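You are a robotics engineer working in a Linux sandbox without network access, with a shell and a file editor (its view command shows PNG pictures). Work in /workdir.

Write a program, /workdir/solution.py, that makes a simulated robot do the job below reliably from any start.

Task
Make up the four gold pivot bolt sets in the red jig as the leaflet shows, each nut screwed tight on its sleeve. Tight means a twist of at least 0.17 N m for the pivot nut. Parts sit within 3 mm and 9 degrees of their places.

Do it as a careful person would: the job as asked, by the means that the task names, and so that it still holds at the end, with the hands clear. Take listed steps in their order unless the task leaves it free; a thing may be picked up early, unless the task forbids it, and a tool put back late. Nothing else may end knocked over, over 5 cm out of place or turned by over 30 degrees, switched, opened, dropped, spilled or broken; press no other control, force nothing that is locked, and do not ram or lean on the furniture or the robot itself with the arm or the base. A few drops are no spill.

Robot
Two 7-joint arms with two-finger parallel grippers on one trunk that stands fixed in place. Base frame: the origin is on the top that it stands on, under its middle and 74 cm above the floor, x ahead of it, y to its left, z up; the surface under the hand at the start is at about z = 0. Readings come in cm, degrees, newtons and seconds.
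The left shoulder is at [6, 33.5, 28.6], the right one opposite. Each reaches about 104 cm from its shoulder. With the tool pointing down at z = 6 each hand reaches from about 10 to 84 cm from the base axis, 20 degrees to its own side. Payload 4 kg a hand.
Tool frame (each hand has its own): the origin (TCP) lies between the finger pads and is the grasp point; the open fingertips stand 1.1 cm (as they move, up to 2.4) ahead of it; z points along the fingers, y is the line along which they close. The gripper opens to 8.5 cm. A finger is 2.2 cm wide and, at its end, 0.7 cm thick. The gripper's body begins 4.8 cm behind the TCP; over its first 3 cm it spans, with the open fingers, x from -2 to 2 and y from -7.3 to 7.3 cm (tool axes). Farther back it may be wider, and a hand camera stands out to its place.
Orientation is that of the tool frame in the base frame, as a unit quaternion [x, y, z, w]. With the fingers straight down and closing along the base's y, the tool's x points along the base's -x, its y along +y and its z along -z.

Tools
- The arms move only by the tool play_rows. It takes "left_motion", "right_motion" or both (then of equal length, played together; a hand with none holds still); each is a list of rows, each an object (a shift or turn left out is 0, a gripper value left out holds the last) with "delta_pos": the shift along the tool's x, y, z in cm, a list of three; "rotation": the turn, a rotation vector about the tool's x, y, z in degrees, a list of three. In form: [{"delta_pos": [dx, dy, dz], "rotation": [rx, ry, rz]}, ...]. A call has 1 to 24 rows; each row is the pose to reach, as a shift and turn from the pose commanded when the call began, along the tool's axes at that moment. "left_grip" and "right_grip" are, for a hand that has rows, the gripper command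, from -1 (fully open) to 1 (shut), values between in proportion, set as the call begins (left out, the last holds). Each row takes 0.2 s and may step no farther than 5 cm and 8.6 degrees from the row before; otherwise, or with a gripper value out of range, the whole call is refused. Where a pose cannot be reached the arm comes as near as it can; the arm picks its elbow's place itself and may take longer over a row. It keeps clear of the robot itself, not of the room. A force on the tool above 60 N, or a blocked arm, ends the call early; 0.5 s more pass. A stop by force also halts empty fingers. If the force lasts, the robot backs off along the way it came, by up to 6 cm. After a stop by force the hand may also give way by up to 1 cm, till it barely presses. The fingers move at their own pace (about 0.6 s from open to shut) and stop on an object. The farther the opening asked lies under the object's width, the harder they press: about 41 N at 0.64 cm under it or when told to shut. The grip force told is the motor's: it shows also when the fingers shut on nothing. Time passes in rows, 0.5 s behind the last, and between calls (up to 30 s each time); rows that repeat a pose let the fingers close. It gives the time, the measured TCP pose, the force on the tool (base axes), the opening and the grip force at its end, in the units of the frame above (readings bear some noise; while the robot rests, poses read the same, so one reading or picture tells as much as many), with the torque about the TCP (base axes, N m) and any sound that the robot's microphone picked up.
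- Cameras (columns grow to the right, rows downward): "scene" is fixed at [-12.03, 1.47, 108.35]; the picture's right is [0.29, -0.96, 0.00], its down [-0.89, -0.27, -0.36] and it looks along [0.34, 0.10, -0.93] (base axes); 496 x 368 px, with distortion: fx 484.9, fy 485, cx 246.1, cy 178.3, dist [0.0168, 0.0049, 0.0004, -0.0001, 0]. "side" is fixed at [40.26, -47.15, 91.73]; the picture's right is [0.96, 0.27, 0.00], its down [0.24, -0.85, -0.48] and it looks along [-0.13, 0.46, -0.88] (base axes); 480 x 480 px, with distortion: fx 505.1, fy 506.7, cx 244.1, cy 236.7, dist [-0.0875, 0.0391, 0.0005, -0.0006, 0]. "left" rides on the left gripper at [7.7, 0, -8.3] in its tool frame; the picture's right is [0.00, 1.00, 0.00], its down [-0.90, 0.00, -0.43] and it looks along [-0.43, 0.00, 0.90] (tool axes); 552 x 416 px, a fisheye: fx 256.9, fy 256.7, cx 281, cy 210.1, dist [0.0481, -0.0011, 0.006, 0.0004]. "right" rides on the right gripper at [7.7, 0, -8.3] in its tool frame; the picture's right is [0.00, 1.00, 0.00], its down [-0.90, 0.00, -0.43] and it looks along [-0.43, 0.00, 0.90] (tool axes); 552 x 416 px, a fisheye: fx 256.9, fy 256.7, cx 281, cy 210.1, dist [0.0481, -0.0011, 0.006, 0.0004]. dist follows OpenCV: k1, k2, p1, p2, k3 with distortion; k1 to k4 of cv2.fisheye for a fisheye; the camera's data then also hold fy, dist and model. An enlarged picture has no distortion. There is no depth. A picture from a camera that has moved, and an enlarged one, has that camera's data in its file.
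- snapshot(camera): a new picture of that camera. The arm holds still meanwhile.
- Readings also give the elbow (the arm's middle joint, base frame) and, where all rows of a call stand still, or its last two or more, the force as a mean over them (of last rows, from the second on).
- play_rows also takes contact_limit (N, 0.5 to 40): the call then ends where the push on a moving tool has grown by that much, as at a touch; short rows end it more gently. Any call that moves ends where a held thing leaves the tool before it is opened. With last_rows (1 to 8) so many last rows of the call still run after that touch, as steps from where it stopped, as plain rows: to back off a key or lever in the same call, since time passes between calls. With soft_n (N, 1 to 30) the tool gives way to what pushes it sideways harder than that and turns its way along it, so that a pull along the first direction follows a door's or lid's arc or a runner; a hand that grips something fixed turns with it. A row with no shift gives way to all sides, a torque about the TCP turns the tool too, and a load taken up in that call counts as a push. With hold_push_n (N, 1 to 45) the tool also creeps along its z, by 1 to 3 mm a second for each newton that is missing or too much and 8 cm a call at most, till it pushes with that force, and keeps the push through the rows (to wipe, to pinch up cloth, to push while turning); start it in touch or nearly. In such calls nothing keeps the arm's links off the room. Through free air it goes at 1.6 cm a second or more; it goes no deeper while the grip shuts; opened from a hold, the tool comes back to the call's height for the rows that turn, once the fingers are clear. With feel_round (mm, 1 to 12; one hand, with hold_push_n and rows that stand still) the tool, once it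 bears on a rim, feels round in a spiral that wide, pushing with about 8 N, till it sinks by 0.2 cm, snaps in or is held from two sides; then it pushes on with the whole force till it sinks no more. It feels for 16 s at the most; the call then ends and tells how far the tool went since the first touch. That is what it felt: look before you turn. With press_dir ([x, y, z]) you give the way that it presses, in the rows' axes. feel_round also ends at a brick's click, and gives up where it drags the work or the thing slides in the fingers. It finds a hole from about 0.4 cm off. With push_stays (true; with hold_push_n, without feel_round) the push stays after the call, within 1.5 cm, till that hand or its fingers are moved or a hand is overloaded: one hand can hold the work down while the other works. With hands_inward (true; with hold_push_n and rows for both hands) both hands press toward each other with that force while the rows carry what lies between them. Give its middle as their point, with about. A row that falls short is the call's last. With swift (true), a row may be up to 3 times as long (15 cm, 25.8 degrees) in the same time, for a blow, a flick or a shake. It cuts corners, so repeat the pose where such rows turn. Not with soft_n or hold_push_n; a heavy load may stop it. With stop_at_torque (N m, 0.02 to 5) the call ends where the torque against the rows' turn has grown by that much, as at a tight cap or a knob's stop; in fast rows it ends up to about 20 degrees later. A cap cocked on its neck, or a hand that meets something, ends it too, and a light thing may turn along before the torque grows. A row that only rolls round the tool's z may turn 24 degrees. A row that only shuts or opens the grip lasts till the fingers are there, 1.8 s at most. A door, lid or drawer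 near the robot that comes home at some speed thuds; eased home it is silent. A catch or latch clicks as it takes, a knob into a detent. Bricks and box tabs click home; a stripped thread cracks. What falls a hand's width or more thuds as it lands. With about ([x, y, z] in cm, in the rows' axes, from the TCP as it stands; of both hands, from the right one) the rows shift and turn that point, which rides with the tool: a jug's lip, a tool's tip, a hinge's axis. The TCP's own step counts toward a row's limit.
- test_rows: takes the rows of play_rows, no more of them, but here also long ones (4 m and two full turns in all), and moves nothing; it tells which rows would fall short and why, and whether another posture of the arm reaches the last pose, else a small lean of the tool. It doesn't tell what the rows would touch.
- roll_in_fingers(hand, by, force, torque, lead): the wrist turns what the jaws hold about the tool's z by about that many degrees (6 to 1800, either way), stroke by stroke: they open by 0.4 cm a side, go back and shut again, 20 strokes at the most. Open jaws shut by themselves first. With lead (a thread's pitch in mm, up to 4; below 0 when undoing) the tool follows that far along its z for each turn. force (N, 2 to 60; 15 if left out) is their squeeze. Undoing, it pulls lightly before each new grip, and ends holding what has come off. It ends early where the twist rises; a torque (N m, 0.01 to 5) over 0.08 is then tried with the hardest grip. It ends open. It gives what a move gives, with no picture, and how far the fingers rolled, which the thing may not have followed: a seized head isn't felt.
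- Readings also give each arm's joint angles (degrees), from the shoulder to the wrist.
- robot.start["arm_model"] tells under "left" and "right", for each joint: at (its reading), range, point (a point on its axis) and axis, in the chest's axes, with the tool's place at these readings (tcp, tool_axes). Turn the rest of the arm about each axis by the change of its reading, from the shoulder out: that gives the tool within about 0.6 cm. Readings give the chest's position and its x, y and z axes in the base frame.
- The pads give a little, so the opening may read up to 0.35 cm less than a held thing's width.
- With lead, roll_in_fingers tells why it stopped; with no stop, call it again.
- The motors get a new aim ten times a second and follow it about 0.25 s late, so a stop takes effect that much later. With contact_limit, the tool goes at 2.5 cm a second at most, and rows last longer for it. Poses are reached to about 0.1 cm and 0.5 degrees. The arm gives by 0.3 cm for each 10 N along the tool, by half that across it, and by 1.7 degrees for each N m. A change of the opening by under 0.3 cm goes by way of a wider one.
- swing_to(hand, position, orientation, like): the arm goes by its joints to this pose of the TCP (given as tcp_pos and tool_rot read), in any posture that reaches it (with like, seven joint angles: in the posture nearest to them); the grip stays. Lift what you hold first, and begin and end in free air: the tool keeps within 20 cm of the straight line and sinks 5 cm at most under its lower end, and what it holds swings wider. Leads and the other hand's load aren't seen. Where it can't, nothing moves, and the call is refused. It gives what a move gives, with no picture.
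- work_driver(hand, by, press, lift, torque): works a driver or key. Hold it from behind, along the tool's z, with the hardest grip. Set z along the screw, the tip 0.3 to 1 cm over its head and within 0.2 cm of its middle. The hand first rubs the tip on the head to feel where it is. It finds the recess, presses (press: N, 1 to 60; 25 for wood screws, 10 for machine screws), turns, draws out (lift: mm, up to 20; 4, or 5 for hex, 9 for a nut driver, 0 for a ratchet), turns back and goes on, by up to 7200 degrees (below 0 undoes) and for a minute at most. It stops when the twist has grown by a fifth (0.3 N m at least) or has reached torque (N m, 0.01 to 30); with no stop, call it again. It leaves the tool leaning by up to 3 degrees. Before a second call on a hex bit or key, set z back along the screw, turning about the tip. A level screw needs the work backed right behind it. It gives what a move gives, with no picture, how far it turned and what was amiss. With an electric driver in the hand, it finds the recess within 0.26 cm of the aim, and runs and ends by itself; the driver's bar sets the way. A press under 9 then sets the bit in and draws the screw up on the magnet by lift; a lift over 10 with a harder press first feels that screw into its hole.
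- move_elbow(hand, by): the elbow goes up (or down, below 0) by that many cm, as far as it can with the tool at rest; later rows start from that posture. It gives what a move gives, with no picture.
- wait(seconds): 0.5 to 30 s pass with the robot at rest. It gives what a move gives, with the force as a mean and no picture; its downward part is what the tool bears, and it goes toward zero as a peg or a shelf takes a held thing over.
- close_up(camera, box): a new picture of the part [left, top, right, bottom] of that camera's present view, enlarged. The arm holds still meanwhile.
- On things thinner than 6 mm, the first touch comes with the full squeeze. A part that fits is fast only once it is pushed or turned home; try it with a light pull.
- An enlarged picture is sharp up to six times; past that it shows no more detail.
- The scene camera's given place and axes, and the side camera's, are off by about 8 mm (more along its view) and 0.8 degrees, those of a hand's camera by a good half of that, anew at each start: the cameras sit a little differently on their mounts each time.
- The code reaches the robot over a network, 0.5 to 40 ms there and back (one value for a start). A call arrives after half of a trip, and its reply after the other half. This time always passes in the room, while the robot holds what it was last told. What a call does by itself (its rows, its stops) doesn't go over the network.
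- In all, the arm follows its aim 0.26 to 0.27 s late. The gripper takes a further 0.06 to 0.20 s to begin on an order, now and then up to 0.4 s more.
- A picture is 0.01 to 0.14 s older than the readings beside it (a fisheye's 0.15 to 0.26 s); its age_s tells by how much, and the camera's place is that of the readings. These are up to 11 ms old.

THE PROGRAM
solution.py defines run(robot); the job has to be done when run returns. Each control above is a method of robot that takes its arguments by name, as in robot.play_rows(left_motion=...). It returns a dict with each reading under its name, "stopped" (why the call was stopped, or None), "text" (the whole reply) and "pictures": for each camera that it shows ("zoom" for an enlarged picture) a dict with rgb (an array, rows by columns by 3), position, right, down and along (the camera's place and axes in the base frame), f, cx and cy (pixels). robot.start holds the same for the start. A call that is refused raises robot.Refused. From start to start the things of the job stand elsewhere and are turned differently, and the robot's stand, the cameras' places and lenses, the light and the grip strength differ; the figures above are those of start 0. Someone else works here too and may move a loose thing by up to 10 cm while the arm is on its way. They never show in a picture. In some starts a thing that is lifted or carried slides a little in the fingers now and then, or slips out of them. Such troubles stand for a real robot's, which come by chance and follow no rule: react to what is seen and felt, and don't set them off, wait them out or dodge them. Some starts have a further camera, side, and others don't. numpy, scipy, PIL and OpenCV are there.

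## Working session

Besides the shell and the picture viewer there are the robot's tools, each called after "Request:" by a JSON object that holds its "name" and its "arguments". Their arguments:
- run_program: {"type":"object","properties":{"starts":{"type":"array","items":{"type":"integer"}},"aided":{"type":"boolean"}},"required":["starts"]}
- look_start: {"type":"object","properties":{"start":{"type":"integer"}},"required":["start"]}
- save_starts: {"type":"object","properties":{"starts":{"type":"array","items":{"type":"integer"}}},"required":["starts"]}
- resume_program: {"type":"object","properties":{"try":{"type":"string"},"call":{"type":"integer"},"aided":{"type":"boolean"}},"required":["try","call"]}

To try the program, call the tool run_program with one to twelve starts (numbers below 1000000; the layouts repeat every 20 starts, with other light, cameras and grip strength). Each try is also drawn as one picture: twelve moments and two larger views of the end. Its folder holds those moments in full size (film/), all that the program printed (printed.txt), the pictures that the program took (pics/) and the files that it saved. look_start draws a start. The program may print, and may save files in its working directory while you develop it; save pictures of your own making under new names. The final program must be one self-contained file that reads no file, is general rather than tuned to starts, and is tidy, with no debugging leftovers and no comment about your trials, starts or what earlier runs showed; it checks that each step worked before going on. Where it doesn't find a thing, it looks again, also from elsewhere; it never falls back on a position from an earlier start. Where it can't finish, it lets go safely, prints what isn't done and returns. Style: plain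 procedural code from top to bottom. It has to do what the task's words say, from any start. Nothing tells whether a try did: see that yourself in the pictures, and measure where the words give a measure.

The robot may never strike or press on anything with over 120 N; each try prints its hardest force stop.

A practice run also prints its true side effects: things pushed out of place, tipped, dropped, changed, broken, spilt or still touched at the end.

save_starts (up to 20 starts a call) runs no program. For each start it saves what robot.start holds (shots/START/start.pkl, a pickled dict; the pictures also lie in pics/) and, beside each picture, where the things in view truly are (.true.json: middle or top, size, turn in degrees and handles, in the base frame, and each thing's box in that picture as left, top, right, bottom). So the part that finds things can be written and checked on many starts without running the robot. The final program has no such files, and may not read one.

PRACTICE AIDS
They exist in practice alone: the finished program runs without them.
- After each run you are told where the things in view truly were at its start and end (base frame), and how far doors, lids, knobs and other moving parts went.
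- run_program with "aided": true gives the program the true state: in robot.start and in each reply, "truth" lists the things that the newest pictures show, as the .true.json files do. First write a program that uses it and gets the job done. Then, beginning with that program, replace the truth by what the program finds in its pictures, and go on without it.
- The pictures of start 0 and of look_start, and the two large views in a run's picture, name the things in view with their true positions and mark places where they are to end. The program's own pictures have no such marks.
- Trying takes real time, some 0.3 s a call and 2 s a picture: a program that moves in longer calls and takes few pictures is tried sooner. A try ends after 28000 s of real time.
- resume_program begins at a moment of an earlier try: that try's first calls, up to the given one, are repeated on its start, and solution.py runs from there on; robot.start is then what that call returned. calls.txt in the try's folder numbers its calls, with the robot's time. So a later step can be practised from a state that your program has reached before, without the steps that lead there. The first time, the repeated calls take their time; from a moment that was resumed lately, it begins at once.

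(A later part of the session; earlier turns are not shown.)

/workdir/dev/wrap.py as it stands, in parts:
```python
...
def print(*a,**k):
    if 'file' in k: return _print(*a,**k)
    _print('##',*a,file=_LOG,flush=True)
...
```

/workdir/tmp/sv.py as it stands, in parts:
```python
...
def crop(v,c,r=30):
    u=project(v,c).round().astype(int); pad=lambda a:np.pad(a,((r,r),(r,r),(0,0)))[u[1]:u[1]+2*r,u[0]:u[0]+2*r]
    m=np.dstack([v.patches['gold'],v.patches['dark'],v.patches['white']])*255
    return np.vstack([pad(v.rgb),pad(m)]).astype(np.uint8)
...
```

```bash
cd /workdir && python -c "
from PIL import Image, ImageDraw
import glob
fs=sorted(glob.glob('runs/017_start82/film/*.png'))[3:11]
ims=[Image.open(f).convert('RGB') for f in fs]
w,h=ims[0].size; print(w,h)
box=(int(w*.25),int(h*.15),int(w*.75),int(h*.65))
W,H=480,int(480*(box[3]-box[1])/(box[2]-box[0]))
o=Image.new('RGB',(W*3,H*3))
for i,(f,im) in enumerate(zip(fs,ims)):
    c=im.crop(box).resize((W,H),Image.LANCZOS); ImageDraw.Draw(c).text((4,4),f.split('/')[-1],fill=(255,255,0)); o.paste(c,((i%3)*W,(i//3)*H))
o.save('/tmp/s82_strip.png')
"; awk '$2>1150 && $2<1500' runs/017_start82/calls.txt | awk '{printf "%s:%s:%s  ", $1,$2,$4}'; echo; ls runs/017_start82/pics | grep png | tr '\n' ' ' | cut -c1-5000
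```

```text
640 400
676:1153.3:play_rows  677:1154.5:play_rows  678:1156.4:play_rows  679:1159.5:swing_to  680:1162.5:swing_to  681:1163.8:play_rows  682:1163.8:test_rows  683:1163.8:close_up  684:1165.6:swing_to  685:1166.3:play_rows  686:1166.3:test_rows  687:1167.7:play_rows  688:1169.4:play_rows  689:1173.2:play_rows  690:1174.1:play_rows  691:1175.2:play_rows  692:1177.2:play_rows  693:1177.2:close_up  694:1182.4:swing_to  695:1186.1:swing_to  696:1186.8:play_rows  697:1186.8:test_rows  698:1188.8:play_rows  699:1192.6:play_rows  700:1193.5:play_rows  701:1195.2:play_rows  702:1199.6:swing_to  703:1201.2:swing_to  704:1202.5:play_rows  705:1202.5:test_rows  706:1202.5:close_up  707:1204.8:swing_to  708:1205.5:play_rows  709:1205.5:test_rows  710:1206.6:play_rows  711:1207.8:play_rows  712:1210.7:play_rows  713:1211.8:play_rows  714:1213.0:play_rows  715:1214.9:play_rows  716:1221.0:swing_to  717:1221.7:play_rows  718:1221.7:test_rows  719:1221.7:close_up  720:1222.7:play_rows  721:1224.7:play_rows  722:1228.2:play_rows  723:1229.2:play_rows  724:1230.9:play_rows  725:1230.9:close_up  726:1231.9:play_rows  727:1240.3:swing_to  728:1241.4:play_rows  729:1241.4:test_rows  730:1241.4:close_up  731:1243.8:swing_to  732:1244.5:play_rows  733:1244.5:test_rows  734:1245.6:play_rows  735:1247.4:play_rows  736:1249.1:play_rows  737:1250.5:play_rows  738:1251.8:play_rows  739:1253.6:play_rows  740:1256.4:swing_to  741:1257.1:play_rows  742:1257.1:test_rows  743:1257.1:close_up  744:1258.2:play_rows  745:1263.5:play_rows  746:1265.3:play_rows  747:1266.4:play_rows  748:1268.1:play_rows  749:1268.2:close_up  750:1268.9:play_rows  751:1275.8:swing_to  752:1276.9:play_rows  753:1280.5:swing_to  754:1281.3:play_rows  755:1281.3:test_rows  756:1281.3:close_up  757:1283.8:swing_to  758:1284.5:play_rows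  759:1284.5:test_rows  760:1285.6:play_rows  761:1287.4:play_rows  762:1289.1:play_rows  763:1290.2:play_rows  764:1291.4:play_rows  765:1293.2:play_rows  766:1296.0:swing_to  767:1296.8:play_rows  768:1296.8:test_rows  769:1296.8:close_up  770:1297.8:play_rows  771:1299.0:play_rows  772:1304.3:play_rows  773:1305.2:play_rows  774:1306.3:play_rows  775:1308.3:play_rows  776:1308.3:close_up  777:1309.1:play_rows  778:1314.0:swing_to  779:1315.1:play_rows  780:1315.1:test_rows  781:1315.1:close_up  782:1317.0:swing_to  783:1317.8:play_rows  784:1317.8:test_rows  785:1318.9:play_rows  786:1320.6:play_rows  787:1322.4:play_rows  788:1324.0:play_rows  789:1325.2:play_rows  790:1327.0:play_rows  791:1330.5:swing_to  792:1331.2:play_rows  793:1331.2:test_rows  794:1331.2:close_up  795:1332.2:play_rows  796:1333.4:play_rows  797:1338.7:play_rows  798:1339.7:play_rows  799:1340.6:play_rows  800:1342.5:play_rows  801:1342.5:close_up  802:1343.3:play_rows  803:1347.5:swing_to  804:1349.2:play_rows  805:1349.2:test_rows  806:1349.2:close_up  807:1350.8:swing_to  808:1351.6:play_rows  809:1351.6:test_rows  810:1352.7:play_rows  811:1354.5:play_rows  812:1356.2:play_rows  813:1357.7:play_rows  814:1358.8:play_rows  815:1360.6:play_rows  816:1364.4:swing_to  817:1365.2:play_rows  818:1365.2:test_rows  819:1365.2:close_up  820:1366.2:play_rows  821:1371.5:play_rows  822:1373.5:play_rows  823:1374.4:play_rows  824:1376.2:play_rows  825:1376.2:close_up  826:1377.0:play_rows  827:1381.6:swing_to  828:1384.4:swing_to  829:1385.5:play_rows  830:1388.8:swing_to  831:1389.6:play_rows  832:1389.6:test_rows  833:1389.6:close_up  834:1391.5:swing_to  835:1392.3:play_rows  836:1392.3:test_rows  837:1393.4:play_rows  838:1394.7:play_rows  839:1397.5:play_rows  840:1399.1:play_rows  841:1400.3:play_rows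  842:1402.2:play_rows  843:1405.3:swing_to  844:1406.4:play_rows  845:1408.2:swing_to  846:1409.7:play_rows  847:1409.7:close_up  848:1415.2:swing_to  849:1416.0:play_rows  850:1416.0:close_up  851:1419.9:swing_to  852:1420.7:play_rows  853:1420.7:snapshot  854:1424.0:swing_to  855:1424.8:play_rows  856:1424.8:snapshot  857:1430.5:swing_to  858:1431.2:play_rows  859:1431.2:snapshot  860:1433.3:swing_to  861:1434.0:play_rows  862:1434.0:snapshot  863:1435.9:swing_to  864:1436.6:play_rows  865:1436.6:snapshot  866:1438.6:swing_to  867:1439.3:play_rows  868:1439.3:snapshot  869:1446.0:swing_to  870:1446.7:play_rows  871:1448.8:swing_to  872:1449.5:play_rows  873:1449.5:snapshot  874:1452.9:swing_to  875:1453.6:play_rows  876:1453.6:snapshot  877:1458.5:swing_to  878:1459.2:play_rows  879:1459.2:snapshot  880:1461.1:swing_to  881:1461.8:play_rows  882:1461.8:snapshot  883:1463.8:swing_to  884:1464.6:play_rows  885:1464.6:snapshot  886:1466.5:swing_to  887:1467.2:play_rows  888:1467.2:snapshot  889:1469.1:swing_to  890:1469.9:play_rows  891:1469.9:snapshot  892:1480.9:swing_to  893:1483.3:swing_to  894:1484.0:play_rows  895:1484.0:close_up  896:1490.8:swing_to  897:1491.5:play_rows  898:1491.5:close_up  899:1497.2:swing_to  
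000_left.png 000_right.png 000_scene.png 000_side.png 010_left.png 014_left.png 017_left.png 021_left.png 027_right.png 030_right.png 034_right.png 038_right.png 041_right.png 045_zoom.png 050_zoom.png 053_zoom.png 058_zoom.png 062_zoom.png 066_zoom.png 075_zoom.png 080_zoom.png 083_zoom.png 088_zoom.png 092_zoom.png 096_zoom.png 1005_zoom.png 1010_zoom.png 101_left.png 1024_zoom.png 1031_zoom.png 1036_zoom.png 104_left.png 1050_zoom.png 1053_zoom.png 1056_right.png 1059_right.png 1062_right.png 1065_right.png 1068_right.png 1071_right.png 1075_right.png 1080_left.png 1083_left.png 1086_left.png 1089_left.png 108_left.png 1092_left.png 1095_left.png 1098_zoom.png 1101_zoom.png 1108_zoom.png 1118_zoom.png 111_left.png 1125_zoom.png 1128_zoom.png 1131_right.png 1134_right.png 1137_right.png 1140_right.png 1143_right.png 1146_right.png 1149_right.png 114_left.png 1154_left.png 1157_left.png 1160_left.png 1163_left.png 1166_left.png 1169_left.png 1172_zoom.png 1175_zoom.png 1179_zoom.png 117_left.png 1189_zoom.png 1204_zoom.png 1217_zoom.png 1223_zoom.png 1228_zoom.png 123_right.png 1241_zoom.png 126_right.png 130_right.png 1319_zoom.png 1327_zoom.png 133_right.png 1341_zoom.png 136_right.png 139_right.png 1417_zoom.png 1423_zoom.png 1437_zoom.png 143_right.png 147_zoom.png 150_zoom.png 1513_zoom.png 1520_zoom.png 1530_zoom.png 1545_zoom.png 1558_zoom.png 158_zoom.png 1636_zoom.png 172_zoom.png 178_zoom.png 185_zoom.png 199_zoom.png 205_zoom.png 214_zoom.png 228_zoom.png 237_zoom.png 242_zoom.png 262_zoom.png 265_zoom.png 270_zoom.png 277_zoom.png 280_zoom.png 284_right.png 287_right.png 290_right.png 293_right.png 296_right.png 299_right.png 302_right.png 308_left.png 311_left.png 314_left.png 317_left.png 320_left.png 323_left.png 327_zoom.png 330_zoom.png 334_zoom.png 345_zoom.png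 359_zoom.png 370_zoom.png 378_zoom.png 381_zoom.png 385_zoom.png 392_zoom.png 395_zoom.png 399_right.png 402_right.png 405_right.png 408_right.png 411_right.png 414_right.png 417_right.png 422_left.png 426_left.png 429_left.png 432_left.png 435_left.png 438_left.png 442_zoom.png 445_zoom.png 449_zoom.png 459_zoom.png 474_zoom.png 487_zoom.png 495_zoom.png 498_zoom.png 502_zoom.png 506_zoom.png 513_zoom.png 517_zoom.png 520_right.png 523_right.png 526_right.png 529_right.png 532_right.png 535_right.png 538_right.png 543_left.png 546_left.png 550_left.png 553_left.png 556_left.png 559_left.png 562_zoom.png 565_zoom.png 569_zoom.png 572_zoom.png 578_zoom.png 588_zoom.png 601_zoom.png 614_zoom.png 620_zoom.png 628_zoom.png 631_zoom.png 638_zoom.png 644_zoom.png 648_zoom.png 652_left.png 655_left.png 658_left.png 662_left.png 665_left.png 668_left.png 673_right.png 676_right.png 679_right.png 682_right.png 685_right.png 688_right.png 691_right.png 696_zoom.png 699_zoom.png 702_zoom.png 705_zoom.png 711_zoom.png 721_zoom.png 734_zoom.png 744_zoom.png 759_zoom.png 773_zoom.png 779_zoom.png 784_zoom.png 797_zoom.png 803_zoom.png 810_zoom.png 824_zoom.png 831_zoom.png 836_zoom.png 849_zoom.png 856_zoom.png 861_zoom.png 875_zoom.png 881_zoom.png 889_zoom.png 903_zoom.png 906_zoom.png 909_left.png 912_left.png 916_left.png 919_left.png 922_left.png 925_left.png 930_right.png 933_right.png 936_right.png 939_right.png 942_right.png 945_right.png 948_right.png 952_zoom.png 955_zoom.png 960_zoom.png 974_zoom.png 980_zoom.png 985_zoom.png 998_zoom.png 
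```

View /tmp/s82_strip.png

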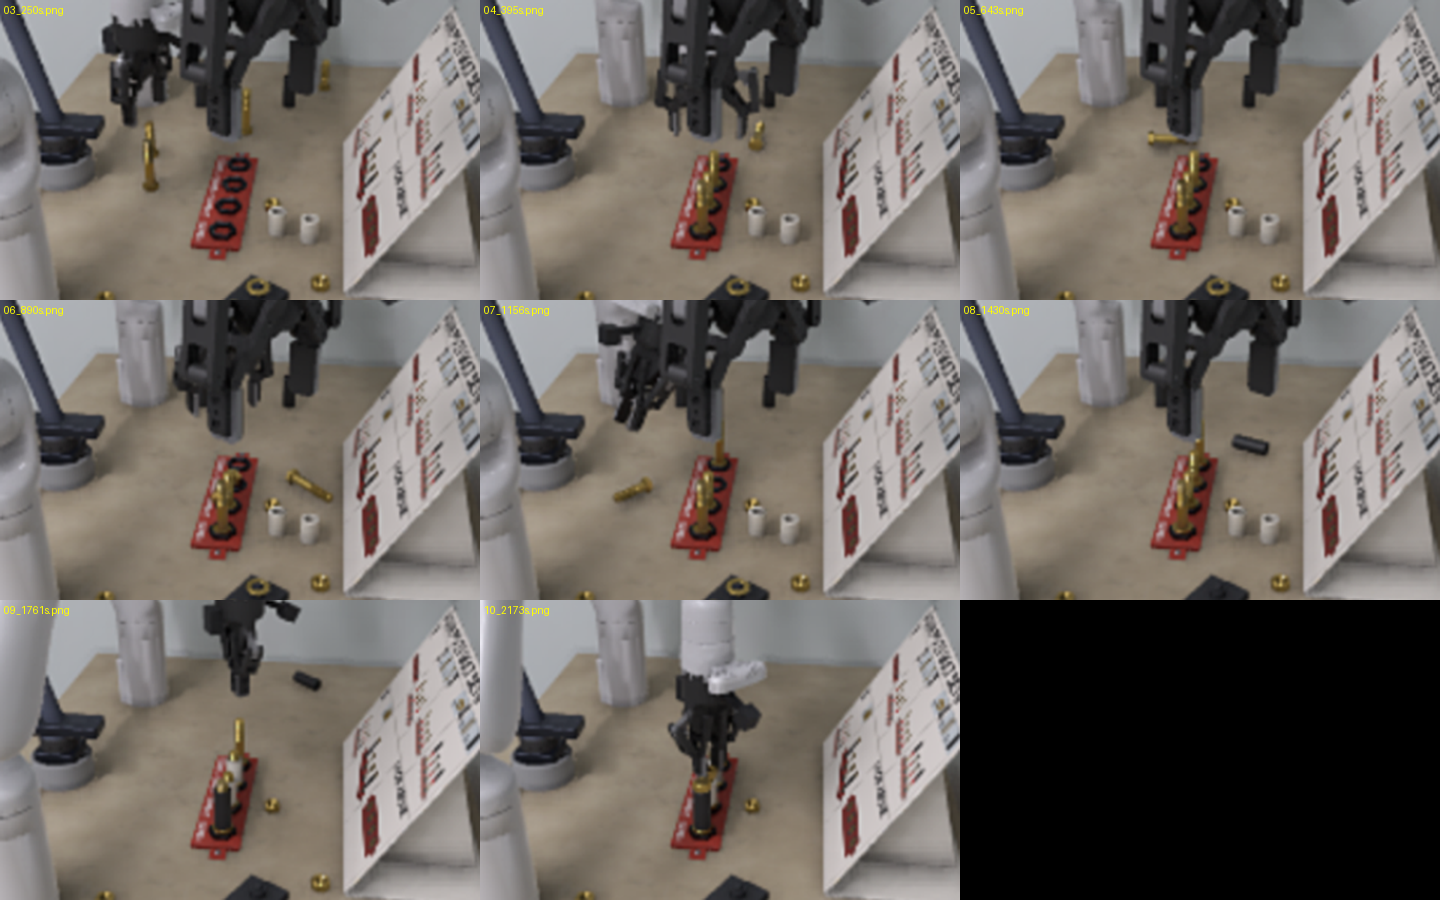

